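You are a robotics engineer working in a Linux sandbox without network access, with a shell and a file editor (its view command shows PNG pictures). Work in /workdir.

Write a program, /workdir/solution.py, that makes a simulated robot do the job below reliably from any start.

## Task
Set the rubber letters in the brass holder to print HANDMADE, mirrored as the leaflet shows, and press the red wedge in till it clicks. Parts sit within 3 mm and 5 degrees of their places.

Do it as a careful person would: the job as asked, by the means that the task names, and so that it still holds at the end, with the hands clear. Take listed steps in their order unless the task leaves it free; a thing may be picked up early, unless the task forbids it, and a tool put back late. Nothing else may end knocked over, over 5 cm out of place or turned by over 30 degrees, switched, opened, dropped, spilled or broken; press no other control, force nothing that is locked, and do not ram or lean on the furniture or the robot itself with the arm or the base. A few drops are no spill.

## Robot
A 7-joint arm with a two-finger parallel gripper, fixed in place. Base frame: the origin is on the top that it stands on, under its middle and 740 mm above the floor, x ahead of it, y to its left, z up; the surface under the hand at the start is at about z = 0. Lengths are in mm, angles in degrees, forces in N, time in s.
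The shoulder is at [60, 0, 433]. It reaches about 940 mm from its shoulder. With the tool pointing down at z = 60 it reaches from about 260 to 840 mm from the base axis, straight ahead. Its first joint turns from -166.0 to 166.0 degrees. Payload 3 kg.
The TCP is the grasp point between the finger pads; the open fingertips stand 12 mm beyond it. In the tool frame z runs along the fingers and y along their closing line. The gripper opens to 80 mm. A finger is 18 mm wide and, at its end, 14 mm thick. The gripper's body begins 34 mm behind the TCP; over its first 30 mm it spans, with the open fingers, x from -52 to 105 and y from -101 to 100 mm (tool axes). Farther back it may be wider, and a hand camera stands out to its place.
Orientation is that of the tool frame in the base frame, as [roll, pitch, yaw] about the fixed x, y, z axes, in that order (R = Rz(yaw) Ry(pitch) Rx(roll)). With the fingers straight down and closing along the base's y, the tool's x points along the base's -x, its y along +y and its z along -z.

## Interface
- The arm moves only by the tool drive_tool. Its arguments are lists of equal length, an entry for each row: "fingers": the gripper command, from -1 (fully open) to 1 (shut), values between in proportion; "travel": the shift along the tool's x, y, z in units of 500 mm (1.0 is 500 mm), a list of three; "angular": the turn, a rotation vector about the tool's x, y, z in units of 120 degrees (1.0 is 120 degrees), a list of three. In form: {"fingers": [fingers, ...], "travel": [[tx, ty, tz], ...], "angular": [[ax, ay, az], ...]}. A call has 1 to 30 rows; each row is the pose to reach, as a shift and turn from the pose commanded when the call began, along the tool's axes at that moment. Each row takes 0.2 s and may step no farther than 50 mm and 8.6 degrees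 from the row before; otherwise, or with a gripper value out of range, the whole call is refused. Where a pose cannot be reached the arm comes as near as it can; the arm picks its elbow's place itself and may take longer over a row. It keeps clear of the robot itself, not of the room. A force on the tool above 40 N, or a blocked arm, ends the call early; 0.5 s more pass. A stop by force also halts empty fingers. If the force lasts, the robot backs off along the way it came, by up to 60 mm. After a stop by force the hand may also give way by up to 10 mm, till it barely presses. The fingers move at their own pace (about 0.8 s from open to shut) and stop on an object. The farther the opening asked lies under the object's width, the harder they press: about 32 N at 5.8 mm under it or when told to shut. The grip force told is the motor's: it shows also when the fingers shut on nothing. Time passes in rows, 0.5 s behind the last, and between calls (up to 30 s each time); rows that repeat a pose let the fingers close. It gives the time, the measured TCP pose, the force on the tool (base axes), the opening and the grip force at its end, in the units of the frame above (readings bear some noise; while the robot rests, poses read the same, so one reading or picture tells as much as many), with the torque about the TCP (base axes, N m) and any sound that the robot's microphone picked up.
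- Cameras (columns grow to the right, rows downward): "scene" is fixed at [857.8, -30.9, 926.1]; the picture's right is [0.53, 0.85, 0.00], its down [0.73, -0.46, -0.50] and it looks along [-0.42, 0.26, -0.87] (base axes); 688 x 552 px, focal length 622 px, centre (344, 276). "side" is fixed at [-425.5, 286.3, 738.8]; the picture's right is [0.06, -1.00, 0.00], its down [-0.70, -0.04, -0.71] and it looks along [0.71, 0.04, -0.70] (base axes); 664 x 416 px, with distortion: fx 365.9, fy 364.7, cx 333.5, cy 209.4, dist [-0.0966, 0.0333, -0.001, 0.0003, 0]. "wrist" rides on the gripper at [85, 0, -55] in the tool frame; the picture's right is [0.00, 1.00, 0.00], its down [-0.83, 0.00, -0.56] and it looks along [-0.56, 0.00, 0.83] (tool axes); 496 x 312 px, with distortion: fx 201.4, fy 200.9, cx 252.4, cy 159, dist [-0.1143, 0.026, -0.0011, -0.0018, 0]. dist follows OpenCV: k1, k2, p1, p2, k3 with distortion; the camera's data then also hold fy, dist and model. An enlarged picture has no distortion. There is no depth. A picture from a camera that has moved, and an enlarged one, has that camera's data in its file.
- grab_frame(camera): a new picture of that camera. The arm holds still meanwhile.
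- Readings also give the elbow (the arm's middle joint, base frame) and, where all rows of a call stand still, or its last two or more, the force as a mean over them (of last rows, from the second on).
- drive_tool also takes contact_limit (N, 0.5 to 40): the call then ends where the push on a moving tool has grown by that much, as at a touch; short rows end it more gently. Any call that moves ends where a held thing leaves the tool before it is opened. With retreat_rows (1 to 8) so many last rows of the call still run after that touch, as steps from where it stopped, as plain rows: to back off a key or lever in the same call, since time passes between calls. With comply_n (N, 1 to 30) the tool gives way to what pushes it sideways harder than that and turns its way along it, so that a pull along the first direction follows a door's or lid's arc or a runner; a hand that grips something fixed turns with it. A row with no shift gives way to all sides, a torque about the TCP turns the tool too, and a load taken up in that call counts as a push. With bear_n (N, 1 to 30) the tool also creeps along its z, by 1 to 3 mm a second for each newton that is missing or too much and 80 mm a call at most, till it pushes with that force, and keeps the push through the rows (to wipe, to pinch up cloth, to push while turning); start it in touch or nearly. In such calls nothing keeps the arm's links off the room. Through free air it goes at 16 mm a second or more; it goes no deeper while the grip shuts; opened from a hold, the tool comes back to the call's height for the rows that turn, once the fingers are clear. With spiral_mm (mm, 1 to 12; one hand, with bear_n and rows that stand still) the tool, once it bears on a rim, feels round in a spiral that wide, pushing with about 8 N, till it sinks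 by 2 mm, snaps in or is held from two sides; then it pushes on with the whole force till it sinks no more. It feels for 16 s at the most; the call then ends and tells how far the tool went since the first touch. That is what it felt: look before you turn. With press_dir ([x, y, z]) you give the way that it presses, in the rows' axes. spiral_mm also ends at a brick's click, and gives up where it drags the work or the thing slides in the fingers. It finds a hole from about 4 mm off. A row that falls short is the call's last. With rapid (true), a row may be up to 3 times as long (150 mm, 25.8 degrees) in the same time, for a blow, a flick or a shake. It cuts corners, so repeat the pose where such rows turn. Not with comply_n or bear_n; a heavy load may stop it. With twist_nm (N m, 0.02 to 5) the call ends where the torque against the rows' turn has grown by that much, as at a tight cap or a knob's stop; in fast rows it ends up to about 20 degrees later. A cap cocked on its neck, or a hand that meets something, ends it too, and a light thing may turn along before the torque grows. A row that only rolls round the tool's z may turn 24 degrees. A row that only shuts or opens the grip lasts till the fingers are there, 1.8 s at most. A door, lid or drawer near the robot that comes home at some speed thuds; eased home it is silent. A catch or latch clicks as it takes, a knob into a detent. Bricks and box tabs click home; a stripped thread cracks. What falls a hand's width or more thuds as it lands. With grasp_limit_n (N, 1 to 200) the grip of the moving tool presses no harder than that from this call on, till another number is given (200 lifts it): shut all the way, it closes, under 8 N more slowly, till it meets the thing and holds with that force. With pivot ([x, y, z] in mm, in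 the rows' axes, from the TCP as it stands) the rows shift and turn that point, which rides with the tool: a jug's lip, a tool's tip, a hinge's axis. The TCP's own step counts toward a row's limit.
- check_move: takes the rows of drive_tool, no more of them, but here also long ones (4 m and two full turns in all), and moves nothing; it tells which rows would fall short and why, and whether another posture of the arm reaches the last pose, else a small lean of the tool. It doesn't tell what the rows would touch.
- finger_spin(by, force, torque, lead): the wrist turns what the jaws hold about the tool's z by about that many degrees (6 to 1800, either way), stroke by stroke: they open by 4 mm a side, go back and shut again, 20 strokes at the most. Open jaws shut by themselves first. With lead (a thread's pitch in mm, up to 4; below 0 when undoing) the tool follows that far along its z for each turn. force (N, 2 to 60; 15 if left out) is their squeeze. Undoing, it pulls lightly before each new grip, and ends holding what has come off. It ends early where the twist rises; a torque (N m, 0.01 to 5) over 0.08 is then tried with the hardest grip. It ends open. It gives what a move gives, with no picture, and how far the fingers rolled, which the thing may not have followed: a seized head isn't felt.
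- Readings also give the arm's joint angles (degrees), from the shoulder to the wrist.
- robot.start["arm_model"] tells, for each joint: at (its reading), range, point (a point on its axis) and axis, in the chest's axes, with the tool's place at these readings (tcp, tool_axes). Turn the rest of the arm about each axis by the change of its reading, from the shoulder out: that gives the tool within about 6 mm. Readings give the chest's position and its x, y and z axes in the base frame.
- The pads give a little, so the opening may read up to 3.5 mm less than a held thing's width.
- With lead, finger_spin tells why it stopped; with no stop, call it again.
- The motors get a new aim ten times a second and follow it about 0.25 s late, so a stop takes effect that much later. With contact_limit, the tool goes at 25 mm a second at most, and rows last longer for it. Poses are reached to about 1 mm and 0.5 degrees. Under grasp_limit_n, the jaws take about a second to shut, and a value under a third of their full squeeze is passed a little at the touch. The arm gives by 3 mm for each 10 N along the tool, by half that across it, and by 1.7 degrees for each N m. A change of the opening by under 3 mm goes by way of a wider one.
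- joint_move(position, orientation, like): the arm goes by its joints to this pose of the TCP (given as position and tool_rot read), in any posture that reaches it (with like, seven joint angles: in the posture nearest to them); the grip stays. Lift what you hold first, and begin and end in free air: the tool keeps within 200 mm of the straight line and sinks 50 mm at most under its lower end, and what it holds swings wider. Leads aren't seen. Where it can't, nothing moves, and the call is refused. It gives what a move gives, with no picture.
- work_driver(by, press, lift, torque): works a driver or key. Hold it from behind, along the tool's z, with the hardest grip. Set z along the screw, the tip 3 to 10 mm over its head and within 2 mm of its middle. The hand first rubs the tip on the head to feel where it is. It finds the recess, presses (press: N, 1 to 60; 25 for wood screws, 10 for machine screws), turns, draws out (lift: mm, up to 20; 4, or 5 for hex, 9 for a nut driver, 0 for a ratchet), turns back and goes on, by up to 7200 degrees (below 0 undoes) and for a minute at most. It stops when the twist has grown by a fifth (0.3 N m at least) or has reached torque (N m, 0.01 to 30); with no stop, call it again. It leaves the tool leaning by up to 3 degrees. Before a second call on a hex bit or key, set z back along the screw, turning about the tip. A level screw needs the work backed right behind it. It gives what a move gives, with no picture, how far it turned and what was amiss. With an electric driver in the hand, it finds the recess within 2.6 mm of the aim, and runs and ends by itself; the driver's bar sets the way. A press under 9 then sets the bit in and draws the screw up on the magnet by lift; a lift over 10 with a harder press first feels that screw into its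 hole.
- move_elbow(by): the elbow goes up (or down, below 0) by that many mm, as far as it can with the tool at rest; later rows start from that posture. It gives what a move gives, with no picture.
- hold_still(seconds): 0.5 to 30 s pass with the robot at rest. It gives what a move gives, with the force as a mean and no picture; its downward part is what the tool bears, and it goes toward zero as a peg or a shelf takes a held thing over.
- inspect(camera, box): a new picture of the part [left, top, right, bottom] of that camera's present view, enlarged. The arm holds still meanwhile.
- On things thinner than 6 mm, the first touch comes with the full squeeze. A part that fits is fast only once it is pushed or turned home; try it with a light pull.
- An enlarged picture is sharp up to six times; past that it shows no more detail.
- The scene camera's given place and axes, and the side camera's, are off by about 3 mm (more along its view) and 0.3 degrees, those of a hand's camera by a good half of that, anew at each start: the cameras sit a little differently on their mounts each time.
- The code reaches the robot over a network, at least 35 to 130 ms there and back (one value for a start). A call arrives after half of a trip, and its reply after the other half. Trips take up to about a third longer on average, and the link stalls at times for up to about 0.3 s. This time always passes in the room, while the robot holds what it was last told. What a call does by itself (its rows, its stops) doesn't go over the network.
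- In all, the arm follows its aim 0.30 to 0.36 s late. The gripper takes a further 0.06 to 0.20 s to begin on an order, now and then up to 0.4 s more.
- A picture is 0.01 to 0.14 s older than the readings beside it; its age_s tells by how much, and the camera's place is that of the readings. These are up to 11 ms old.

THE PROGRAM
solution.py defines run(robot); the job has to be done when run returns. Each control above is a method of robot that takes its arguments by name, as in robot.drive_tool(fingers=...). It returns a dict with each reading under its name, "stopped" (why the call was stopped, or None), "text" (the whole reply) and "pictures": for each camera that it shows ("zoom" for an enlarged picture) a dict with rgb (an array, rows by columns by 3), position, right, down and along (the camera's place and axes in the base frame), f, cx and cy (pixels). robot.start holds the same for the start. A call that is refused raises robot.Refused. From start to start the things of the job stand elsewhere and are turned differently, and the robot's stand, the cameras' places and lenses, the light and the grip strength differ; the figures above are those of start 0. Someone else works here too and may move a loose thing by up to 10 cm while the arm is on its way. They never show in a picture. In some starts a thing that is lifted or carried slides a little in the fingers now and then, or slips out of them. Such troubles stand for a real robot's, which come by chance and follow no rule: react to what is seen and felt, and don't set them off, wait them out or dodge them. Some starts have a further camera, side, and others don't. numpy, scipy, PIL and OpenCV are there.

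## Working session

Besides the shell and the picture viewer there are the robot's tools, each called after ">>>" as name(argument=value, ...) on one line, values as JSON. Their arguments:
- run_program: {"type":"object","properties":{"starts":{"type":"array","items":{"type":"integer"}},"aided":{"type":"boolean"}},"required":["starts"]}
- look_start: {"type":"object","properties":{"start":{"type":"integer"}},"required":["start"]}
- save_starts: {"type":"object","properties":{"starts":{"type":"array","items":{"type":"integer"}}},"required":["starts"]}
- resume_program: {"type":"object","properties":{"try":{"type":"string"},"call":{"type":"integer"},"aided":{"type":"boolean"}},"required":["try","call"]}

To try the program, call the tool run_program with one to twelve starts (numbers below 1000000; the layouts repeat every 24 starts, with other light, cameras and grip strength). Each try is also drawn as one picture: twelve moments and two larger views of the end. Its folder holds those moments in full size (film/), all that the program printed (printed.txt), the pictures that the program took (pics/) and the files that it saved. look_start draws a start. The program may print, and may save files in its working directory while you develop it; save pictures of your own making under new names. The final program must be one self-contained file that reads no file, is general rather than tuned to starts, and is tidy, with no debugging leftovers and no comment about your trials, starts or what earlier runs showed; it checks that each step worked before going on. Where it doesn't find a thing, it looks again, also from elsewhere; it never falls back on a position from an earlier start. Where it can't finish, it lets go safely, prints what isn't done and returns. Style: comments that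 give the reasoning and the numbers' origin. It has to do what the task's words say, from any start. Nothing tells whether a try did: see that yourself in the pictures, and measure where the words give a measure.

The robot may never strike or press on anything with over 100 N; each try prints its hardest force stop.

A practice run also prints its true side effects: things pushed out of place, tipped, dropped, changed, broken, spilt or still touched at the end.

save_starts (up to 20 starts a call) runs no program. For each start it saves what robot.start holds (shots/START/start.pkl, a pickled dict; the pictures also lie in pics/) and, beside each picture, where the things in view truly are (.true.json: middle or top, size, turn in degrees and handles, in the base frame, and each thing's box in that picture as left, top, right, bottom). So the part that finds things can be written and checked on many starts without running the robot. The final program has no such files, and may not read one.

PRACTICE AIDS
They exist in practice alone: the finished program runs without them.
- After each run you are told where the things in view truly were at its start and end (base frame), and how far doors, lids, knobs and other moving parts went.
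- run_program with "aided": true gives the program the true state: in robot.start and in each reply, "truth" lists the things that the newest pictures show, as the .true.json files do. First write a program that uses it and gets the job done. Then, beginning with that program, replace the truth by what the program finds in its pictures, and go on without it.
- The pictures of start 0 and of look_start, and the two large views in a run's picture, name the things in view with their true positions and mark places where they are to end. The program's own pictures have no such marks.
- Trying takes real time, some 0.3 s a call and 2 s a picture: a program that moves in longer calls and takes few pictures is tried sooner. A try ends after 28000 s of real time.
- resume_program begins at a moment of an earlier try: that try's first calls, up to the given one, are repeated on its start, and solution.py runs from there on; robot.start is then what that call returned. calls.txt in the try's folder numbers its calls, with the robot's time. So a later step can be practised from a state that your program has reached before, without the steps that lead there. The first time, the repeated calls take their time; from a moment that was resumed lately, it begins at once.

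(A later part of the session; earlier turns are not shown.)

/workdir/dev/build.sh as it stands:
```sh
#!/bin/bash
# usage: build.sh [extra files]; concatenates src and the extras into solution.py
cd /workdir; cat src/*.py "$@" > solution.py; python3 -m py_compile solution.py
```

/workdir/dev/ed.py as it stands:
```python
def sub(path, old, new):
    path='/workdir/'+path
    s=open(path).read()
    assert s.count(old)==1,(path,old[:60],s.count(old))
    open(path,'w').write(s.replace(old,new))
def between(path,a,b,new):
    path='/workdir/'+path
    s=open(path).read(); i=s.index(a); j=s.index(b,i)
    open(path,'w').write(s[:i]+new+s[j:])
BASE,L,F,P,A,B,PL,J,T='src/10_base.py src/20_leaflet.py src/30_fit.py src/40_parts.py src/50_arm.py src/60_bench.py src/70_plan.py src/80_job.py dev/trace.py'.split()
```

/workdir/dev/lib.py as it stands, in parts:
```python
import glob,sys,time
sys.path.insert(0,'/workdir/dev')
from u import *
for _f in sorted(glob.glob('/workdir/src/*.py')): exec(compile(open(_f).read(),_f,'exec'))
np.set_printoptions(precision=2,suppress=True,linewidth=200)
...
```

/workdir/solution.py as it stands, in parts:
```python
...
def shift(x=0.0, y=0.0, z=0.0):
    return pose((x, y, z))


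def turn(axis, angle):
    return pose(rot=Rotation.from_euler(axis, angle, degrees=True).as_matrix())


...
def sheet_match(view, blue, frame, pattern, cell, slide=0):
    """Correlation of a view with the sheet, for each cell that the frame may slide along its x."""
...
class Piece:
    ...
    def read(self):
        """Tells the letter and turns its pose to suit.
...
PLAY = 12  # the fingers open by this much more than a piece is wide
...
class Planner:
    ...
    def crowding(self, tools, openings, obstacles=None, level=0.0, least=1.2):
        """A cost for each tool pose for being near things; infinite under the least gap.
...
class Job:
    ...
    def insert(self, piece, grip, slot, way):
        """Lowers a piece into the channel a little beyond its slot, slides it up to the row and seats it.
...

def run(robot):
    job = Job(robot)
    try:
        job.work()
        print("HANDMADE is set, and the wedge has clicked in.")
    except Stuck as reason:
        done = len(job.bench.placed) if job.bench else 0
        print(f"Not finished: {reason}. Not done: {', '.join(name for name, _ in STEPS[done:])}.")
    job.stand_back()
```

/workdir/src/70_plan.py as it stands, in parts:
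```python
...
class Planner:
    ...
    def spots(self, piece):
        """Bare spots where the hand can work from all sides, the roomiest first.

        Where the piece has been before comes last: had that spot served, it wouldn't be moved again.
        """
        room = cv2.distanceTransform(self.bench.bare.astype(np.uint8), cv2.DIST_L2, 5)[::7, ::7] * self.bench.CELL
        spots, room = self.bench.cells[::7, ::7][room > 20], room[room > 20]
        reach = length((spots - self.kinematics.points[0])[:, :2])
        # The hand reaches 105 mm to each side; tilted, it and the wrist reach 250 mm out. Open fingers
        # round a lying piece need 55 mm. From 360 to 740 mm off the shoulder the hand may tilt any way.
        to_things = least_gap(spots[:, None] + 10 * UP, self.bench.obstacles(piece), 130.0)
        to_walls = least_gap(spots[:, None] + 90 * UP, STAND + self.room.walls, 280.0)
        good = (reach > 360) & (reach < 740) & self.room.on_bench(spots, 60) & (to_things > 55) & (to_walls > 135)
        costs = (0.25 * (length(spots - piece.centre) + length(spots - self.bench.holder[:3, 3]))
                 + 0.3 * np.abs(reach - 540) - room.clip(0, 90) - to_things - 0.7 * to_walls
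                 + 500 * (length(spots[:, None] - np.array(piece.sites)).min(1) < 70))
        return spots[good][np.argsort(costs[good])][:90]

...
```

```bash
cd /workdir; cat > /tmp/tidy2.py <<'EOF'
import sys,glob; sys.path.insert(0,'/workdir/dev')
from ed import *
sub(PL,"From 360 to 740 mm off the shoulder the hand may tilt any way.","From 360 to 740 mm off the shoulder there is reach to spare.")
for i,f in enumerate(sorted(glob.glob('/workdir/src/*.py'))):
    s=open(f).read().strip('\n')+'\n'
    open(f,'w').write(('\n\n' if i else '')+s)
EOF
python /tmp/tidy2.py; dev/build.sh; awk 'length>116{print FNR": "length": "$0}' solution.py; cat > /tmp/unused.py <<'EOF'
import ast,sys,collections,builtins
src=open('/workdir/solution.py').read(); t=ast.parse(src)
names=collections.Counter(n.id for n in ast.walk(t) if isinstance(n,ast.Name) and isinstance(n.ctx,ast.Load))
attrs=collections.Counter(n.attr for n in ast.walk(t) if isinstance(n,ast.Attribute) and isinstance(n.ctx,ast.Load))
top=set()
for n in t.body:
    if isinstance(n,(ast.FunctionDef,ast.ClassDef)): top.add(n.name)
    elif isinstance(n,ast.Assign):
        for x in n.targets:
            top|={m.id for m in ast.walk(x) if isinstance(m,ast.Name)}
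    elif isinstance(n,(ast.Import,ast.ImportFrom)): top|={(a.asname or a.name) for a in n.names}
print('unused top',[n for n in top if not names[n]])
for c in [n for n in t.body if isinstance(n,ast.ClassDef)]:
    print(c.name,'unused methods',[m.name for m in c.body if isinstance(m,ast.FunctionDef) and not attrs[m.name] and not m.name.startswith('__')],
      'unused attrs',{n.attr for n in ast.walk(c) if isinstance(n,ast.Attribute) and isinstance(n.ctx,ast.Store) and not attrs[n.attr]})
for f in ast.walk(t):
    if isinstance(f,ast.FunctionDef):
        st={n.id for n in ast.walk(f) if isinstance(n,ast.Name) and isinstance(n.ctx,ast.Store)}|{a.arg for a in f.args.args}
        ld={n.id for n in ast.walk(f) if isinstance(n,ast.Name) and isinstance(n.ctx,ast.Load)}
        u=st-ld-{'_','self'}; sh=st&top
        if u or sh: print(f.name,'unused',u,'shadows',sh)
allst={n.id for n in ast.walk(t) if isinstance(n,ast.Name) and isinstance(n.ctx,ast.Store)}|{a.arg for a in ast.walk(t) if isinstance(a,ast.arg)}|{f.name for f in ast.walk(t) if isinstance(f,ast.FunctionDef)}|top|set(dir(builtins))|{h.name for h in ast.walk(t) if isinstance(h,ast.ExceptHandler)}
print('undefined',[n for n in names if n not in allst])
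print('no docstring',[f.name for f in ast.walk(t) if isinstance(f,(ast.FunctionDef)) and not ast.get_docstring(f) and f.end_lineno-f.lineno>6])
EOF
python /tmp/unused.py; grep -n -i -E "trial|start [0-9]|layout|earlier|debug|TODO|print\(" solution.py
```

```text
1652: 117:         if abs(held[1, 1]) < 0.98 or np.isinf(self.crowding(tool, [width, width + PLAY], obstacles, least=least)[0]):
unused top ['run']
View unused methods [] unused attrs set()
Shape unused methods [] unused attrs set()
Piece unused methods [] unused attrs set()
Kinematics unused methods [] unused attrs set()
Room unused methods [] unused attrs set()
Stuck unused methods [] unused attrs set()
Arm unused methods [] unused attrs set()
Bench unused methods [] unused attrs set()
Planner unused methods [] unused attrs set()
Job unused methods [] unused attrs set()
undefined []
no docstring ['run', '__init__', 'refine', '__init__', '__init__', '__init__', '__init__', '__init__', 'free', 'over', 'complete']
229:            trial = frame @ shift(*step[:2]) @ turn("z", step[2])
230:            return np.array([sheet_match(v, b, trial, pattern, cell)[0] for v, b in zip(views, blues)])
658:        """Takes in one more look; earlier ones that disagree with it are void."""
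2190:        print("HANDMADE is set, and the wedge has clicked in.")
2193:        print(f"Not finished: {reason}. Not done: {', '.join(name for name, _ in STEPS[done:])}.")
```

```bash
cd /workdir/dev; cat t_plan.py | head -50; (time OMP_NUM_THREADS=1 python t_plan.py "range(24)") 2>&1 | tail -32 | cut -c1-200
```

```text
from lib import *
from table import TABLE
class R:
    class Refused(Exception): pass
def world(s):
    r=R(); r.start=start(s); a=Arm(r); L=np.array(TABLE[s][1]); a.room=Room(a.kinematics,L,pose(L[:3,3])@turn('z',45*round(heading(L[:3,0])/45))); b=Bench(a); th=TABLE[s][2]
    b.holder=pose(np.array(th[0][1])*(1,1,0))@turn('z',th[0][2]); b.bare[:]=True
    for t in truth(s):
        if 'board' in t['name']:
            B=box(pose(t['centre'])@turn('z',t['yaw']),-np.array(t['size'])/2,np.array(t['size'])/2); b.bare&=gap_to(B,b.cells)>9
    for t in th[1:]:
        p=Piece.__new__(Piece); p.shape=WEDGE if 'wedge' in t[0] else LETTER; p.name=t[0][-1].upper() if p.shape is LETTER else 'wedge'
        p.pose=pose(t[1])@turn('z',t[2])@turn('y',{0:0,90:-90,76:75}[t[3]]); p.t=t; p.sites=[p.centre]; b.loose.append(p)
    for B in b.boxes(): b.bare&=gap_to(B,b.cells)>15
    return a,b
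if __name__=='__main__':
  for s in eval(sys.argv[1]):
    a,b=world(s); P=Planner(b); out=[]; t0=time.time()
    if not P.slots_roomy(b.holder):
        d=P.holder_drag(); out.append('DRAG %s'%(d and d[1].round()))
        if d: b.holder=pose(d[1])@b.holder
    for (name,slot),p in zip(STEPS,list(b.loose)):
        txt=name[0]+('~' if p.t[3] else '')+':'
        for k in range(4):
            g=P.grip(p,slot)
            if not g: txt+='NOGRIP'; break
            tool=p.pose@inverse(g.held); a.reply=dict(a.reply); a.reply['joint angles']=g.way.joints
            pl=P.place(p,g,slot)
            txt+='%s%+.0f%s%s'%('xyz'[np.abs(g.held[1,:3]).argmax()],np.degrees(np.arcsin(tool[2,0])),'K' if g.askew else '','/' if length(g.way.shifts[-1][:2])>1 else '')
            if not pl: txt+='NOPLACE'; break
            if pl.in_slot: break
            txt+='>(%.0f)'%length(pl.pose[:3,3]-p.centre); p.pose=pl.pose; p.sites.append(p.centre)
        p.pose=b.holder@slot; b.loose.remove(p); b.placed.append(p); out.append(txt)
    print(s,' '.join(out),'%.0fs'%(time.time()-t0),flush=True)
0 DRAG [15.  0.  0.] E:y+0 D:y+0 A:y+0 M:y-10 D~:z+0>(154)y-30>(80)y+0 N:y+0 A:y+20 H:y-10 w:y-10 19s
1 E:y+10/ D:y+0 A:y+0 M:y+0/ D:y+0 N:y+0 A:y+10 H:y+0 w:y+0 11s
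2 E:x+30>(522)y+0 D:y+0 A~:y-30>(146)y+0 M:y+0 D:y+0 N:y+30 A:y+0/ H:y-10 w:y-10 13s
3 E:y+40/ D:y+0 A:y-10 M:y+0 D:y+0 N:y-10 A:y+0 H:y+50 w~:y-20>(313)y-30 12s
4 E:y+0 D:y+0 A:y+0 M:y+0 D:y+0 N:y+0 A:y+0 H:y+0 w:y+30 16s
5 E:y+0 D:y+0 A:y+0 M:y+0 D:y+0 N:y+0 A:y+0 H~:y-30>(248)y+0 w:x+40>(274)y+1 20s
6 E:y+0 D:y+0 A:y+0 M:y+0 D~:y+50 N~:y-30>(199)y+0 A:y+0 H:y+0 w:y+0 16s
7 E:y+0 D:y+0 A:y+0 M~:y-30>(294)y+0 D:y+0 N:y+0 A:y+0 H:y+0 w:y+0 15s
8 E:y+0 D:y+0 A:y+0 M:x+0>(236)y+0 D~:y+45 N:y+0 A:y+0 H:y-30 w:y+0 13s
9 E:y+0 D:y+0 A~:z-10>(341)y-30>(188)y+0 M:y+0 D:y+10 N~:y-20>(227)y-30>(143)y+0 A:y+0 H:y+0 w:x-30>(197)y+1 28s
10 E:y+40 D:y+0 A:y+0 M:y+0 D:y-30/ N:y+0 A:x+50/>(278)y+0 H:y+0 w:y+0 15s
11 E:y+0 D~:y-30>(209)y+0 A~:y-30>(144)y+0 M:y+0 D:y+30 N:y+30 A:y+0 H:y+0 w~:y-30 16s
12 E:y+0 D:y+0 A:y-20 M:y+20 D:y+0 N:y+0 A:y-10 H:y+0 w~:y-5>(314)y-1 14s
13 E:y+45 D:y-30K>(178)y+0 A~:y-20>(403)y-30>(224)y+0 M:y+0 D:y+0 N:y+0 A:y+0 H:y+0 w:y+0 22s
14 E:y+0 D:y+0 A:y+0K/>(359)y+0 M:y+0 D:y+0 N:y+0 A:y+0 H:x-10>(111)y+0 w:y+0 18s
15 E:y+30 D:y+0 A:y+0 M:y-20 D:y+30/ N:y+0 A:y-10 H:y+0 w:y-10 13s
16 E:y+0 D:y+0 A:y+0 M:y+0 D:y+0 N:y+0 A:y+0 H:y+0 w:y+30 11s
17 E:y+0 D:y+0 A:y+0 M~:y-30>(272)y+0 D:x+40>(329)y+0 N:y+30 A:y+0 H:y+0 w:y+0 16s
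18 E:y+0 D:y+0 A~:y+50>(471)y+0 M:y+10 D:y+0 N:y+0 A:y+0 H:y+0 w:y+0 14s
19 E:y+0 D:y+0 A:y+0 M:y+0 D:y+0 N:y-20 A:y+0 H:y+0 w:y+0 14s
20 E:y+0 D:y+0 A:y+0 M:y-10 D:y+0 N:y+0 A:y+0 H:y+10 w:y+30 11s
21 E:y+10 D:y+0 A:y+0 M:x-20>(292)y+0 D:y+40 N:y+0 A:y+0 H:y+0 w:y+0 15s
22 E:y+0 D:y+0 A:y-30 M:y+0 D:y+0 N:y+0 A:y+0 H:y+0 w:y+0 14s
23 E:y+30K>(572)y+0 D:y+0 A:y+0 M:y+0 D:y+0 N:y+0 A:y-10 H:y-20 w:y+30 14s

real	6m9.996s
user	6m4.936s
sys	0m2.890s
```

```bash
cd /workdir; cat > /tmp/tidy3.py <<'EOF'
import sys,glob; sys.path.insert(0,'/workdir/dev')
from ed import *
sub(L,'''            trial = frame @ shift(*step[:2]) @ turn("z", step[2])
            return np.array([sheet_match(v, b, trial, pattern''','''            there = frame @ shift(*step[:2]) @ turn("z", step[2])
            return np.array([sheet_match(v, b, there, pattern''')
sub(J,'''def run(robot):
''','''def run(robot):
    """Does the job, or tells what of it is left; either way the hand ends empty and clear."""
''')
sub(PL,'''        if abs(held[1, 1]) < 0.98 or np.isinf(self.crowding(tool, [width, width + PLAY], obstacles, least=least)[0]):
''','''        across = abs(held[1, 1]) > 0.98  # fingers along the channel would come down on the row
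        if not across or np.isinf(self.crowding(tool, [width, width + PLAY], obstacles, least=least)[0]):
''')
EOF
python /tmp/tidy3.py; dev/build.sh; python /tmp/unused.py | tail -2; wc -l solution.py; tail -12 solution.py; cp solution.py /tmp/solution_023.py
```

```text
undefined []
no docstring ['__init__', 'refine', '__init__', '__init__', '__init__', '__init__', '__init__', 'free', 'over', 'complete']
2196 solution.py


def run(robot):
    """Does the job, or tells what of it is left; either way the hand ends empty and clear."""
    job = Job(robot)
    try:
        job.work()
        print("HANDMADE is set, and the wedge has clicked in.")
    except (Stuck, robot.Refused) as reason:
        done = len(job.bench.placed) if job.bench else 0
        print(f"Not finished: {reason}. Not done: {', '.join(name for name, _ in STEPS[done:])}.")
    job.stand_back()
```

>>> run_program(starts=[120,121,122,123,124,125,126,127,128,129,130,131], aided=false)

```text
start 120: the program ran to its end; ended at 1000 s after 585 calls; force stops 0; side effects: none; picture: runs/023_start120/film.png
truly, at the start (base frame, mm): brass letter holder middle [248.0, 230.0, 13.0], turned -77.0 degrees; rubber letter e middle [20.0, 511.0, 18.0], turned 175.0 degrees; rubber letter d middle [359.0, 190.0, 18.0], turned -39.0 degrees; rubber letter a middle [438.0, 362.0, 18.0], turned -45.0 degrees; rubber letter m middle [781.0, 310.0, 18.0], turned 59.0 degrees; rubber letter d middle [-102.0, 318.0, 10.0], turned 9.0 degrees; rubber letter n middle [668.0, 431.0, 18.0], turned 127.0 degrees; rubber letter a middle [175.0, 226.0, 18.0], turned 64.0 degrees; rubber letter h middle [205.0, 402.0, 18.0], turned 35.0 degrees; red wedge middle [668.0, 219.0, 28.0], turned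 -61.0 degrees; word stamp leaflet middle [337.0, 565.0, 133.0], turned -2.0 degrees; rubber letter s middle [33.0, 282.0, 24.0], turned 11.0 degrees; rubber letter t middle [20.0, 351.0, 24.0], turned 11.0 degrees; first letter board middle [27.0, 316.0, 6.0], turned 11.0 degrees; album leaflet middle [330.0, 584.0, 743.0], turned 0.0 degrees
truly, at the end (base frame, mm): brass letter holder middle [263.0, 230.0, 13.0], turned -77.0 degrees; rubber letter e middle [246.0, 306.0, 27.0], turned -77.0 degrees; rubber letter d middle [251.0, 287.0, 27.0], turned -77.0 degrees; rubber letter a middle [272.0, 189.0, 27.0], turned -77.0 degrees; rubber letter m middle [259.0, 248.0, 27.0], turned -77.0 degrees; rubber letter d middle [263.0, 228.0, 27.0], turned -77.0 degrees; rubber letter n middle [267.0, 209.0, 27.0], turned -77.0 degrees; rubber letter a middle [255.0, 267.0, 27.0], turned -77.0 degrees; rubber letter h middle [277.0, 170.0, 27.0], turned -77.0 degrees; red wedge middle [280.0, 152.0, 31.0], turned -77.0 degrees; rubber letter s middle [33.0, 282.0, 24.0], turned 11.0 degrees; rubber letter t middle [20.0, 351.0, 24.0], turned 11.0 degrees; word stamp leaflet middle [337.0, 565.0, 133.0], turned -2.0 degrees; first letter board middle [27.0, 316.0, 6.0], turned 11.0 degrees; second letter board middle [614.0, 294.0, 9.0], turned 0.0 degrees
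HANDMADE is set, and the wedge has clicked in.

start 121: the program ran to its end; ended at 700 s after 403 calls; force stops 0; side effects: none; picture: runs/023_start121/film.png
truly, at the start (base frame, mm): brass letter holder middle [351.0, -321.0, 13.0], turned 91.0 degrees; rubber letter e middle [288.0, -139.0, 24.0], turned -101.0 degrees; rubber letter d middle [272.0, -437.0, 18.0], turned 3.0 degrees; rubber letter a middle [352.0, -516.0, 24.0], turned 104.0 degrees; rubber letter m middle [278.0, -201.0, 18.0], turned 65.0 degrees; rubber letter d middle [284.0, -277.0, 18.0], turned -15.0 degrees; rubber letter n middle [162.0, -459.0, 18.0], turned 138.0 degrees; rubber letter a middle [417.0, -64.0, 18.0], turned 162.0 degrees; rubber letter h middle [295.0, 35.0, 24.0], turned 53.0 degrees; red wedge middle [228.0, -381.0, 22.0], turned -124.0 degrees
truly, at the end (base frame, mm): brass letter holder middle [351.0, -321.0, 13.0], turned 91.0 degrees; rubber letter e middle [353.0, -399.0, 27.0], turned 91.0 degrees; rubber letter d middle [352.0, -319.0, 27.0], turned 91.0 degrees; rubber letter a middle [352.0, -359.0, 27.0], turned 91.0 degrees; rubber letter m middle [352.0, -339.0, 27.0], turned 91.0 degrees; rubber letter d middle [353.0, -379.0, 27.0], turned 91.0 degrees; rubber letter n middle [351.0, -299.0, 27.0], turned 91.0 degrees; rubber letter a middle [350.0, -279.0, 27.0], turned 91.0 degrees; rubber letter h middle [349.0, -259.0, 27.0], turned 91.0 degrees; red wedge middle [349.0, -240.0, 31.0], turned 92.0 degrees; word stamp leaflet middle [575.0, -350.0, 133.0], turned -86.0 degrees; rubber letter t middle [330.0, -52.0, 24.0], turned -87.0 degrees; rubber letter s middle [260.0, -56.0, 24.0], turned -87.0 degrees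; first letter board middle [295.0, -54.0, 6.0], turned -87.0 degrees; second letter board middle [285.0, -621.0, 9.0], turned -89.0 degrees; rubber letter r middle [320.0, -681.0, 24.0], turned -89.0 degrees
HANDMADE is set, and the wedge has clicked in.

start 122: the program ran to its end; ended at 968 s after 579 calls; force stops 0; side effects: none; picture: runs/023_start122/film.png
truly, at the start (base frame, mm): brass letter holder middle [305.0, 199.0, 13.0], turned -99.0 degrees; rubber letter e middle [210.0, 74.0, 18.0], turned -65.0 degrees; rubber letter d middle [561.0, 40.0, 18.0], turned -151.0 degrees; rubber letter a middle [549.0, -243.0, 10.0], turned -53.0 degrees; rubber letter m middle [663.0, -193.0, 18.0], turned 99.0 degrees; rubber letter d middle [199.0, 416.0, 18.0], turned -8.0 degrees; rubber letter n middle [234.0, -116.0, 18.0], turned 115.0 degrees; rubber letter a middle [337.0, 45.0, 18.0], turned 94.0 degrees; rubber letter h middle [34.0, 438.0, 18.0], turned 119.0 degrees; red wedge middle [496.0, 27.0, 28.0], turned 166.0 degrees; rubber letter t middle [151.0, 338.0, 24.0], turned -53.0 degrees; word stamp leaflet middle [507.0, 307.0, 133.0], turned -48.0 degrees; first letter board middle [123.0, 317.0, 6.0], turned -53.0 degrees; rubber letter s middle [95.0, 296.0, 24.0], turned -53.0 degrees
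truly, at the end (base frame, mm): brass letter holder middle [305.0, 199.0, 13.0], turned -99.0 degrees; rubber letter e middle [317.0, 276.0, 27.0], turned -99.0 degrees; rubber letter d middle [305.0, 197.0, 27.0], turned -99.0 degrees; rubber letter a middle [299.0, 158.0, 27.0], turned -99.0 degrees; rubber letter m middle [308.0, 217.0, 27.0], turned -99.0 degrees; rubber letter d middle [314.0, 256.0, 27.0], turned -99.0 degrees; rubber letter n middle [302.0, 177.0, 27.0], turned -99.0 degrees; rubber letter a middle [311.0, 237.0, 27.0], turned -99.0 degrees; rubber letter h middle [295.0, 138.0, 27.0], turned -99.0 degrees; red wedge middle [292.0, 119.0, 31.0], turned -99.0 degrees; word stamp leaflet middle [507.0, 307.0, 133.0], turned -48.0 degrees; rubber letter t middle [151.0, 338.0, 24.0], turned -53.0 degrees; rubber letter s middle [95.0, 296.0, 24.0], turned -53.0 degrees; first letter board middle [123.0, 317.0, 6.0], turned -53.0 degrees
HANDMADE is set, and the wedge has clicked in.

start 123: the program ran to its end; ended at 2020 s after 1237 calls; force stops 0; side effects: none; picture: runs/023_start123/film.png
truly, at the start (base frame, mm): brass letter holder middle [317.0, 115.0, 13.0], turned 90.0 degrees; rubber letter e middle [16.0, 227.0, 24.0], turned 92.0 degrees; rubber letter d middle [441.0, 114.0, 18.0], turned -132.0 degrees; rubber letter a middle [706.0, 461.0, 18.0], turned -90.0 degrees; rubber letter m middle [495.0, 224.0, 18.0], turned -26.0 degrees; rubber letter d middle [260.0, 346.0, 18.0], turned -100.0 degrees; rubber letter n middle [257.0, 232.0, 18.0], turned 36.0 degrees; rubber letter a middle [485.0, 329.0, 18.0], turned -152.0 degrees; rubber letter h middle [108.0, 487.0, 18.0], turned -150.0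 degrees; red wedge middle [781.0, 347.0, 7.0], turned -168.0 degrees; word stamp leaflet middle [358.0, 519.0, 133.0], turned 2.0 degrees; rubber letter t middle [115.0, 292.0, 24.0], turned -3.0 degrees; rubber letter s middle [112.0, 222.0, 24.0], turned -3.0 degrees; first letter board middle [114.0, 257.0, 6.0], turned -3.0 degrees; second letter board middle [675.0, 234.0, 9.0], turned -3.0 degrees
truly, at the end (base frame, mm): brass letter holder middle [317.0, 115.0, 13.0], turned 90.0 degrees; rubber letter e middle [317.0, 37.0, 27.0], turned 90.0 degrees; rubber letter d middle [317.0, 57.0, 27.0], turned 90.0 degrees; rubber letter a middle [317.0, 157.0, 27.0], turned 90.0 degrees; rubber letter m middle [317.0, 97.0, 27.0], turned 90.0 degrees; rubber letter d middle [317.0, 117.0, 27.0], turned 90.0 degrees; rubber letter n middle [317.0, 137.0, 27.0], turned 90.0 degrees; rubber letter a middle [317.0, 77.0, 27.0], turned 90.0 degrees; rubber letter h middle [318.0, 178.0, 27.0], turned 89.0 degrees; red wedge middle [318.0, 196.0, 31.0], turned 90.0 degrees; rubber letter s middle [112.0, 222.0, 24.0], turned -3.0 degrees; rubber letter t middle [115.0, 292.0, 24.0], turned -3.0 degrees; first letter board middle [114.0, 257.0, 6.0], turned -3.0 degrees; word stamp leaflet middle [358.0, 519.0, 133.0], turned 2.0 degrees; second letter board middle [675.0, 234.0, 9.0], turned -3.0 degrees
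HANDMADE is set, and the wedge has clicked in.

start 124: the program ran to its end; ended at 749 s after 440 calls; force stops 0; side effects: none; picture: runs/023_start124/film.png
truly, at the start (base frame, mm): brass letter holder middle [472.0, -109.0, 13.0], turned 40.0 degrees; rubber letter e middle [284.0, -103.0, 18.0], turned 93.0 degrees; rubber letter d middle [645.0, -454.0, 18.0], turned -47.0 degrees; rubber letter a middle [434.0, -231.0, 18.0], turned -148.0 degrees; rubber letter m middle [557.0, -142.0, 18.0], turned -98.0 degrees; rubber letter d middle [339.0, 245.0, 18.0], turned 156.0 degrees; rubber letter n middle [351.0, -116.0, 18.0], turned -58.0 degrees; rubber letter a middle [472.0, 0.0, 18.0], turned -156.0 degrees; rubber letter h middle [393.0, 84.0, 18.0], turned 100.0 degrees; red wedge middle [873.0, -182.0, 22.0], turned -149.0 degrees; rubber letter o middle [670.0, -359.0, 24.0], turned -45.0 degrees; second letter board middle [652.0, -291.0, 9.0], turned -45.0 degrees; rubber letter r middle [719.0, -309.0, 24.0], turned -45.0 degrees
truly, at the end (base frame, mm): brass letter holder middle [471.0, -108.0, 13.0], turned 40.0 degrees; rubber letter e middle [412.0, -159.0, 27.0], turned 40.0 degrees; rubber letter d middle [427.0, -146.0, 27.0], turned 40.0 degrees; rubber letter a middle [443.0, -133.0, 27.0], turned 40.0 degrees; rubber letter m middle [458.0, -120.0, 27.0], turned 40.0 degrees; rubber letter d middle [473.0, -107.0, 27.0], turned 40.0 degrees; rubber letter n middle [488.0, -95.0, 27.0], turned 40.0 degrees; rubber letter a middle [503.0, -81.0, 27.0], turned 40.0 degrees; rubber letter h middle [519.0, -69.0, 27.0], turned 40.0 degrees; red wedge middle [533.0, -56.0, 31.0], turned 41.0 degrees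; word stamp leaflet middle [634.0, 106.0, 133.0], turned -46.0 degrees; second letter board middle [652.0, -291.0, 9.0], turned -45.0 degrees; rubber letter r middle [719.0, -309.0, 24.0], turned -45.0 degrees; rubber letter o middle [670.0, -359.0, 24.0], turned -45.0 degrees; rubber letter t middle [271.0, 139.0, 24.0], turned -45.0 degrees; rubber letter s middle [221.0, 90.0, 24.0], turned -45.0 degrees
HANDMADE is set, and the wedge has clicked in.

start 125: the program ran to its end; ended at 941 s after 552 calls; force stops 0; side effects: none; picture: runs/023_start125/film.png
truly, at the start (base frame, mm): brass letter holder middle [293.0, 447.0, 13.0], turned -2.0 degrees; rubber letter e middle [396.0, 691.0, 18.0], turned -48.0 degrees; rubber letter d middle [387.0, 392.0, 18.0], turned 89.0 degrees; rubber letter a middle [312.0, 335.0, 18.0], turned 107.0 degrees; rubber letter m middle [300.0, 592.0, 18.0], turned -16.0 degrees; rubber letter d middle [334.0, 541.0, 18.0], turned -170.0 degrees; rubber letter n middle [369.0, 71.0, 24.0], turned 65.0 degrees; rubber letter a middle [269.0, 381.0, 18.0], turned 129.0 degrees; rubber letter h middle [291.0, 628.0, 10.0], turned 73.0 degrees; red wedge middle [159.0, 229.0, 22.0], turned -44.0 degrees; word stamp leaflet middle [580.0, 488.0, 133.0], turned -90.0 degrees; rubber letter r middle [340.0, 123.0, 24.0], turned -90.0 degrees; second letter board middle [305.0, 183.0, 9.0], turned -90.0 degrees; rubber letter o middle [270.0, 123.0, 24.0], turned -90.0 degrees; album leaflet middle [584.0, 470.0, 743.0], turned -90.0 degrees
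truly, at the end (base frame, mm): brass letter holder middle [293.0, 447.0, 13.0], turned -2.0 degrees; rubber letter e middle [215.0, 451.0, 27.0], turned -2.0 degrees; rubber letter d middle [235.0, 449.0, 27.0], turned -2.0 degrees; rubber letter a middle [335.0, 446.0, 27.0], turned -2.0 degrees; rubber letter m middle [275.0, 447.0, 27.0], turned -2.0 degrees; rubber letter d middle [295.0, 448.0, 27.0], turned -2.0 degrees; rubber letter n middle [315.0, 446.0, 27.0], turned -2.0 degrees; rubber letter a middle [255.0, 449.0, 27.0], turned -2.0 degrees; rubber letter h middle [355.0, 445.0, 27.0], turned -2.0 degrees; red wedge middle [373.0, 444.0, 31.0], turned -2.0 degrees; word stamp leaflet middle [580.0, 488.0, 133.0], turned -90.0 degrees; second letter board middle [305.0, 183.0, 9.0], turned -90.0 degrees; rubber letter o middle [270.0, 123.0, 24.0], turned -90.0 degrees; rubber letter r middle [340.0, 123.0, 24.0], turned -90.0 degrees; rubber letter t middle [328.0, 750.0, 24.0], turned -94.0 degrees; rubber letter s middle [258.0, 755.0, 24.0], turned -94.0 degrees
HANDMADE is set, and the wedge has clicked in.

start 126: the program ran to its end; ended at 879 s after 536 calls; force stops 0; side effects: none; picture: runs/023_start126/film.png
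truly, at the start (base frame, mm): brass letter holder middle [407.0, 225.0, 13.0], turned 101.0 degrees; rubber letter e middle [236.0, 393.0, 18.0], turned 47.0 degrees; rubber letter d middle [576.0, 178.0, 18.0], turned -9.0 degrees; rubber letter a middle [334.0, 411.0, 18.0], turned -141.0 degrees; rubber letter m middle [517.0, 179.0, 18.0], turned 72.0 degrees; rubber letter d middle [20.0, 415.0, 10.0], turned -4.0 degrees; rubber letter n middle [669.0, 405.0, 10.0], turned 96.0 degrees; rubber letter a middle [402.0, 390.0, 18.0], turned 77.0 degrees; rubber letter h middle [95.0, 384.0, 24.0], turned -17.0 degrees; red wedge middle [516.0, 103.0, 22.0], turned 55.0 degrees
truly, at the end (base frame, mm): brass letter holder middle [407.0, 225.0, 13.0], turned 101.0 degrees; rubber letter e middle [421.0, 148.0, 27.0], turned 101.0 degrees; rubber letter d middle [417.0, 168.0, 27.0], turned 100.0 degrees; rubber letter a middle [400.0, 266.0, 27.0], turned 100.0 degrees; rubber letter m middle [410.0, 207.0, 27.0], turned 100.0 degrees; rubber letter d middle [407.0, 227.0, 27.0], turned 100.0 degrees; rubber letter n middle [403.0, 246.0, 27.0], turned 100.0 degrees; rubber letter a middle [415.0, 187.0, 27.0], turned 100.0 degrees; rubber letter h middle [395.0, 285.0, 27.0], turned 100.0 degrees; red wedge middle [393.0, 304.0, 31.0], turned 100.0 degrees; second letter board middle [617.0, 305.0, 9.0], turned 0.0 degrees; rubber letter o middle [677.0, 270.0, 24.0], turned 0.0 degrees; rubber letter r middle [677.0, 340.0, 24.0], turned 0.0 degrees; word stamp leaflet middle [352.0, 585.0, 133.0], turned 1.0 degrees
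HANDMADE is set, and the wedge has clicked in.

start 127: the program ran to its end; ended at 874 s after 501 calls; force stops 0; side effects: none; picture: runs/023_start127/film.png
truly, at the start (base frame, mm): brass letter holder middle [403.0, 516.0, 13.0], turned -30.0 degrees; rubber letter e middle [297.0, 415.0, 18.0], turned -120.0 degrees; rubber letter d middle [224.0, 597.0, 18.0], turned -83.0 degrees; rubber letter a middle [465.0, 643.0, 24.0], turned 108.0 degrees; rubber letter m middle [384.0, 621.0, 10.0], turned -16.0 degrees; rubber letter d middle [336.0, 445.0, 18.0], turned 34.0 degrees; rubber letter n middle [512.0, 546.0, 18.0], turned -168.0 degrees; rubber letter a middle [339.0, 232.0, 18.0], turned -164.0 degrees; rubber letter h middle [194.0, 445.0, 18.0], turned -99.0 degrees; red wedge middle [316.0, 694.0, 22.0], turned 98.0 degrees; rubber letter t middle [73.0, 342.0, 24.0], turned 45.0 degrees; rubber letter s middle [122.0, 292.0, 24.0], turned 45.0 degrees; first letter board middle [98.0, 317.0, 6.0], turned 45.0 degrees
truly, at the end (base frame, mm): brass letter holder middle [379.0, 570.0, 13.0], turned -20.0 degrees; rubber letter e middle [306.0, 597.0, 27.0], turned -20.0 degrees; rubber letter d middle [324.0, 589.0, 27.0], turned -20.0 degrees; rubber letter a middle [343.0, 584.0, 27.0], turned -20.0 degrees; rubber letter m middle [362.0, 577.0, 27.0], turned -20.0 degrees; rubber letter d middle [381.0, 570.0, 27.0], turned -20.0 degrees; rubber letter n middle [400.0, 563.0, 27.0], turned -20.0 degrees; rubber letter a middle [419.0, 557.0, 27.0], turned -20.0 degrees; rubber letter h middle [437.0, 550.0, 27.0], turned -20.0 degrees; red wedge middle [455.0, 543.0, 31.0], turned -20.0 degrees; second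 letter board middle [514.0, 709.0, 9.0], turned 47.0 degrees; word stamp leaflet middle [103.0, 702.0, 133.0], turned 49.0 degrees; rubber letter o middle [581.0, 728.0, 24.0], turned 47.0 degrees; rubber letter r middle [530.0, 776.0, 24.0], turned 47.0 degrees; rubber letter s middle [122.0, 292.0, 24.0], turned 45.0 degrees; rubber letter t middle [73.0, 342.0, 24.0], turned 45.0 degrees
HANDMADE is set, and the wedge has clicked in.

start 128: the program ran to its end; ended at 1078 s after 610 calls; force stops 0; side effects: none; picture: runs/023_start128/film.png
truly, at the start (base frame, mm): brass letter holder middle [327.0, 199.0, 13.0], turned -92.0 degrees; rubber letter e middle [258.0, 351.0, 18.0], turned 140.0 degrees; rubber letter d middle [442.0, 260.0, 18.0], turned -169.0 degrees; rubber letter a middle [475.0, 428.0, 18.0], turned -73.0 degrees; rubber letter m middle [613.0, 507.0, 18.0], turned -108.0 degrees; rubber letter d middle [-76.0, 337.0, 10.0], turned -14.0 degrees; rubber letter n middle [633.0, 133.0, 18.0], turned 82.0 degrees; rubber letter a middle [-134.0, 427.0, 18.0], turned -34.0 degrees; rubber letter h middle [122.0, 307.0, 24.0], turned 146.0 degrees; red wedge middle [426.0, 393.0, 22.0], turned -104.0 degrees; rubber letter o middle [692.0, 259.0, 24.0], turned -4.0 degrees; second letter board middle [635.0, 299.0, 9.0], turned -4.0 degrees; rubber letter r middle [698.0, 329.0, 24.0], turned -4.0 degrees
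truly, at the end (base frame, mm): brass letter holder middle [327.0, 199.0, 13.0], turned -92.0 degrees; rubber letter e middle [330.0, 277.0, 27.0], turned -92.0 degrees; rubber letter d middle [329.0, 257.0, 27.0], turned -92.0 degrees; rubber letter a middle [328.0, 237.0, 27.0], turned -92.0 degrees; rubber letter m middle [328.0, 217.0, 27.0], turned -92.0 degrees; rubber letter d middle [327.0, 197.0, 27.0], turned -92.0 degrees; rubber letter n middle [327.0, 177.0, 27.0], turned -92.0 degrees; rubber letter a middle [326.0, 157.0, 27.0], turned -92.0 degrees; rubber letter h middle [326.0, 137.0, 27.0], turned -92.0 degrees; red wedge middle [325.0, 118.0, 31.0], turned -92.0 degrees; rubber letter s middle [43.0, 270.0, 24.0], turned 0.0 degrees; rubber letter t middle [43.0, 340.0, 24.0], turned 0.0 degrees; first letter board middle [43.0, 305.0, 6.0], turned 0.0 degrees; word stamp leaflet middle [319.0, 564.0, 133.0], turned 3.0 degrees
truly, parts that move: room light switch rocker turns from -7 (shut) to 7 (open) degrees: 7 at the start, 7 to 7 on the way, 7 at the end
HANDMADE is set, and the wedge has clicked in.

start 129: the program ran to its end; ended at 956 s after 565 calls; force stops 0; side effects: none; picture: runs/023_start129/film.png
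truly, at the start (base frame, mm): brass letter holder middle [461.0, 156.0, 13.0], turned 117.0 degrees; rubber letter e middle [361.0, 127.0, 18.0], turned 62.0 degrees; rubber letter d middle [674.0, 153.0, 18.0], turned -120.0 degrees; rubber letter a middle [662.0, 368.0, 10.0], turned 27.0 degrees; rubber letter m middle [476.0, 297.0, 18.0], turned 160.0 degrees; rubber letter d middle [237.0, 211.0, 24.0], turned -111.0 degrees; rubber letter n middle [848.0, 167.0, 10.0], turned -151.0 degrees; rubber letter a middle [224.0, 370.0, 18.0], turned 102.0 degrees; rubber letter h middle [355.0, 219.0, 18.0], turned -121.0 degrees; red wedge middle [884.0, 137.0, 22.0], turned 124.0 degrees; word stamp leaflet middle [448.0, 513.0, 133.0], turned -3.0 degrees; second letter board middle [733.0, 265.0, 9.0], turned 2.0 degrees; rubber letter r middle [793.0, 302.0, 24.0], turned 2.0 degrees; rubber letter o middle [794.0, 232.0, 24.0], turned 2.0 degrees
truly, at the end (base frame, mm): brass letter holder middle [460.0, 156.0, 13.0], turned 118.0 degrees; rubber letter e middle [497.0, 87.0, 27.0], turned 118.0 degrees; rubber letter d middle [487.0, 105.0, 27.0], turned 118.0 degrees; rubber letter a middle [478.0, 122.0, 27.0], turned 118.0 degrees; rubber letter m middle [469.0, 140.0, 27.0], turned 118.0 degrees; rubber letter d middle [459.0, 158.0, 27.0], turned 118.0 degrees; rubber letter n middle [450.0, 176.0, 27.0], turned 118.0 degrees; rubber letter a middle [440.0, 193.0, 27.0], turned 118.0 degrees; rubber letter h middle [431.0, 211.0, 27.0], turned 118.0 degrees; red wedge middle [423.0, 228.0, 31.0], turned 117.0 degrees; second letter board middle [734.0, 264.0, 9.0], turned 1.0 degrees; word stamp leaflet middle [448.0, 513.0, 133.0], turned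 -3.0 degrees; rubber letter o middle [795.0, 231.0, 24.0], turned 1.0 degrees; rubber letter r middle [793.0, 301.0, 24.0], turned 1.0 degrees; rubber letter s middle [143.0, 209.0, 24.0], turned -5.0 degrees; rubber letter t middle [150.0, 279.0, 24.0], turned -5.0 degrees
HANDMADE is set, and the wedge has clicked in.

start 130: the program ran to its end; ended at 920 s after 563 calls; force stops 0; side effects: none; picture: runs/023_start130/film.png
truly, at the start (base frame, mm): brass letter holder middle [272.0, 337.0, 13.0], turned -9.0 degrees; rubber letter e middle [140.0, 265.0, 18.0], turned -171.0 degrees; rubber letter d middle [780.0, 270.0, 18.0], turned -60.0 degrees; rubber letter a middle [301.0, 215.0, 18.0], turned 95.0 degrees; rubber letter m middle [508.0, 224.0, 24.0], turned -83.0 degrees; rubber letter d middle [244.0, 201.0, 18.0], turned 126.0 degrees; rubber letter n middle [736.0, 176.0, 18.0], turned -125.0 degrees; rubber letter a middle [188.0, 178.0, 18.0], turned 153.0 degrees; rubber letter h middle [119.0, 328.0, 18.0], turned 105.0 degrees; red wedge middle [419.0, 260.0, 28.0], turned 167.0 degrees; word stamp leaflet middle [264.0, 533.0, 133.0], turned 2.0 degrees; rubber letter t middle [-7.0, 290.0, 24.0], turned 0.0 degrees; first letter board middle [-7.0, 255.0, 6.0], turned 0.0 degrees; rubber letter s middle [-7.0, 220.0, 24.0], turned 0.0 degrees; album leaflet middle [280.0, 534.0, 743.0], turned 0.0 degrees
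truly, at the end (base frame, mm): brass letter holder middle [272.0, 336.0, 13.0], turned -9.0 degrees; rubber letter e middle [195.0, 349.0, 27.0], turned -9.0 degrees; rubber letter d middle [274.0, 336.0, 27.0], turned -9.0 degrees; rubber letter a middle [235.0, 342.0, 27.0], turned -9.0 degrees; rubber letter m middle [254.0, 339.0, 27.0], turned -9.0 degrees; rubber letter d middle [215.0, 345.0, 27.0], turned -9.0 degrees; rubber letter n middle [294.0, 333.0, 27.0], turned -9.0 degrees; rubber letter a middle [314.0, 330.0, 27.0], turned -9.0 degrees; rubber letter h middle [333.0, 326.0, 27.0], turned -9.0 degrees; red wedge middle [352.0, 324.0, 31.0], turned -9.0 degrees; word stamp leaflet middle [264.0, 533.0, 133.0], turned 2.0 degrees; second letter board middle [548.0, 240.0, 9.0], turned 9.0 degrees; rubber letter r middle [601.0, 284.0, 24.0], turned 9.0 degrees; rubber letter o middle [612.0, 215.0, 24.0], turned 9.0 degrees; rubber letter t middle [-7.0, 290.0, 24.0], turned 0.0 degrees; rubber letter s middle [-7.0, 220.0, 24.0], turned 0.0 degrees
HANDMADE is set, and the wedge has clicked in.

start 131: the program ran to its end; ended at 974 s after 569 calls; force stops 0; side effects: none; picture: runs/023_start131/film.png
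truly, at the start (base frame, mm): brass letter holder middle [292.0, 210.0, 13.0], turned 114.0 degrees; rubber letter e middle [50.0, 418.0, 18.0], turned -75.0 degrees; rubber letter d middle [667.0, 198.0, 10.0], turned 99.0 degrees; rubber letter a middle [535.0, 197.0, 10.0], turned 55.0 degrees; rubber letter m middle [407.0, 278.0, 18.0], turned -77.0 degrees; rubber letter d middle [134.0, 440.0, 18.0], turned 13.0 degrees; rubber letter n middle [821.0, 265.0, 18.0], turned 76.0 degrees; rubber letter a middle [438.0, 318.0, 18.0], turned -71.0 degrees; rubber letter h middle [6.0, 542.0, 18.0], turned 53.0 degrees; red wedge middle [791.0, 236.0, 7.0], turned 102.0 degrees; word stamp leaflet middle [338.0, 580.0, 133.0], turned 1.0 degrees; rubber letter t middle [55.0, 328.0, 24.0], turned -6.0 degrees; rubber letter s middle [48.0, 259.0, 24.0], turned -6.0 degrees; first letter board middle [52.0, 294.0, 6.0], turned -6.0 degrees; album leaflet middle [330.0, 584.0, 743.0], turned 0.0 degrees
truly, at the end (base frame, mm): brass letter holder middle [292.0, 210.0, 13.0], turned 114.0 degrees; rubber letter e middle [324.0, 139.0, 27.0], turned 114.0 degrees; rubber letter d middle [290.0, 211.0, 27.0], turned 114.0 degrees; rubber letter a middle [275.0, 248.0, 27.0], turned 114.0 degrees; rubber letter m middle [299.0, 193.0, 27.0], turned 114.0 degrees; rubber letter d middle [315.0, 157.0, 27.0], turned 114.0 degrees; rubber letter n middle [283.0, 230.0, 27.0], turned 114.0 degrees; rubber letter a middle [307.0, 175.0, 27.0], turned 114.0 degrees; rubber letter h middle [267.0, 267.0, 27.0], turned 113.0 degrees; red wedge middle [259.0, 284.0, 31.0], turned 113.0 degrees; rubber letter s middle [48.0, 259.0, 24.0], turned -6.0 degrees; rubber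 letter t middle [55.0, 328.0, 24.0], turned -6.0 degrees; first letter board middle [52.0, 294.0, 6.0], turned -6.0 degrees; word stamp leaflet middle [338.0, 580.0, 133.0], turned 1.0 degrees; second letter board middle [622.0, 296.0, 9.0], turned 1.0 degrees; rubber letter o middle [682.0, 262.0, 24.0], turned 1.0 degrees
HANDMADE is set, and the wedge has clicked in.
```

```bash
cd /workdir; ls runs/023_start127 | head -20; head -c 1500 runs/023_start127/calls.txt; echo; cat runs/023_start127/printed.txt | head; grep -h -E "^(10|7|3):" dev/table.py | cut -c1-100; python - <<'EOF'
import json,glob
for s in (10,34):
    for f in glob.glob(f'/workdir/shots/{s}/pics/*true.json')+glob.glob(f'/workdir/shots/{s}/*true.json'):
        d=json.load(open(f))
        for t in (d if isinstance(d,list) else d.get('things',[])):
            if 'board' in t['name']: print(s,f[-22:],{k:t[k] for k in t if k in('name','centre','yaw')})
EOF
```

```text
calls.txt
film
film.png
pics
printed.txt
solution.py
1 15.3 s joint_move
2 18.0 s joint_move
3 18.1 s grab_frame
4 20.1 s joint_move
5 21.7 s joint_move
6 21.8 s grab_frame
7 25.1 s joint_move
8 25.2 s grab_frame
9 27.2 s inspect
10 28.0 s inspect
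11 32.1 s joint_move
12 32.2 s grab_frame
13 34.9 s inspect
14 35.9 s inspect
15 39.3 s joint_move
16 39.4 s inspect
17 42.6 s joint_move
18 42.7 s inspect
19 45.2 s joint_move
20 45.3 s inspect
21 45.4 s inspect
22 45.5 s inspect
23 49.5 s joint_move
24 53.1 s joint_move
25 53.5 s inspect
26 55.6 s joint_move
27 55.7 s inspect
28 55.8 s inspect
29 55.9 s inspect
30 59.5 s joint_move
31 61.9 s joint_move
32 62.0 s inspect
33 62.9 s grab_frame
34 65.4 s inspect
35 66.7 s inspect
36 71.8 s joint_move
37 71.9 s inspect
38 75.8 s joint_move
39 76.0 s inspect
40 79.4 s joint_move
41 79.7 s inspect
42 79.8 s inspect
43 79.9 s inspect
44 84.0 s joint_move
45 87.6 s joint_move
46 87.7 s inspect
47 89.8 s joint_move
48 89.9 s inspect
49 90.0 s inspect
50 90.1 s inspect
51 93.9 s joint_move
52 94.0 s grab_frame
53 94.3 s inspect
54 98.5 s inspect
55 100.1 s inspect
56 101.7 s inspect
57 103.1 s inspect
58 104.1 s inspect
59 105.4 s inspect
60 107.2 s inspect
61 108.8 s inspect
62 114.2 s joint_move
63 116.0 s joint_move
64 116.1 s inspect
65 121.1 s joint_move
66 121.2 s inspect
67 124.6 s joint_move
68 126.3 s joint_move
69 126.4 s inspect
70 131.6 s joint_move
71 134.8 s joint_move
72 134.9 s inspect
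73 138.4 s joint_move
74 138.7 s inspect
75 143.1 s joint_move
76 145.1 s joint_move
77 145.2
HANDMADE is set, and the wedge has clicked in.
10 cs/000_wrist.true.json {'name': 'second letter board', 'centre': [548.0, 240.0, 9.0], 'yaw': 9.0}
10 ics/000_side.true.json {'name': 'second letter board', 'centre': [548.0, 240.0, 9.0], 'yaw': 9.0}
10 cs/000_scene.true.json {'name': 'second letter board', 'centre': [548.0, 240.0, 9.0], 'yaw': 9.0}
```

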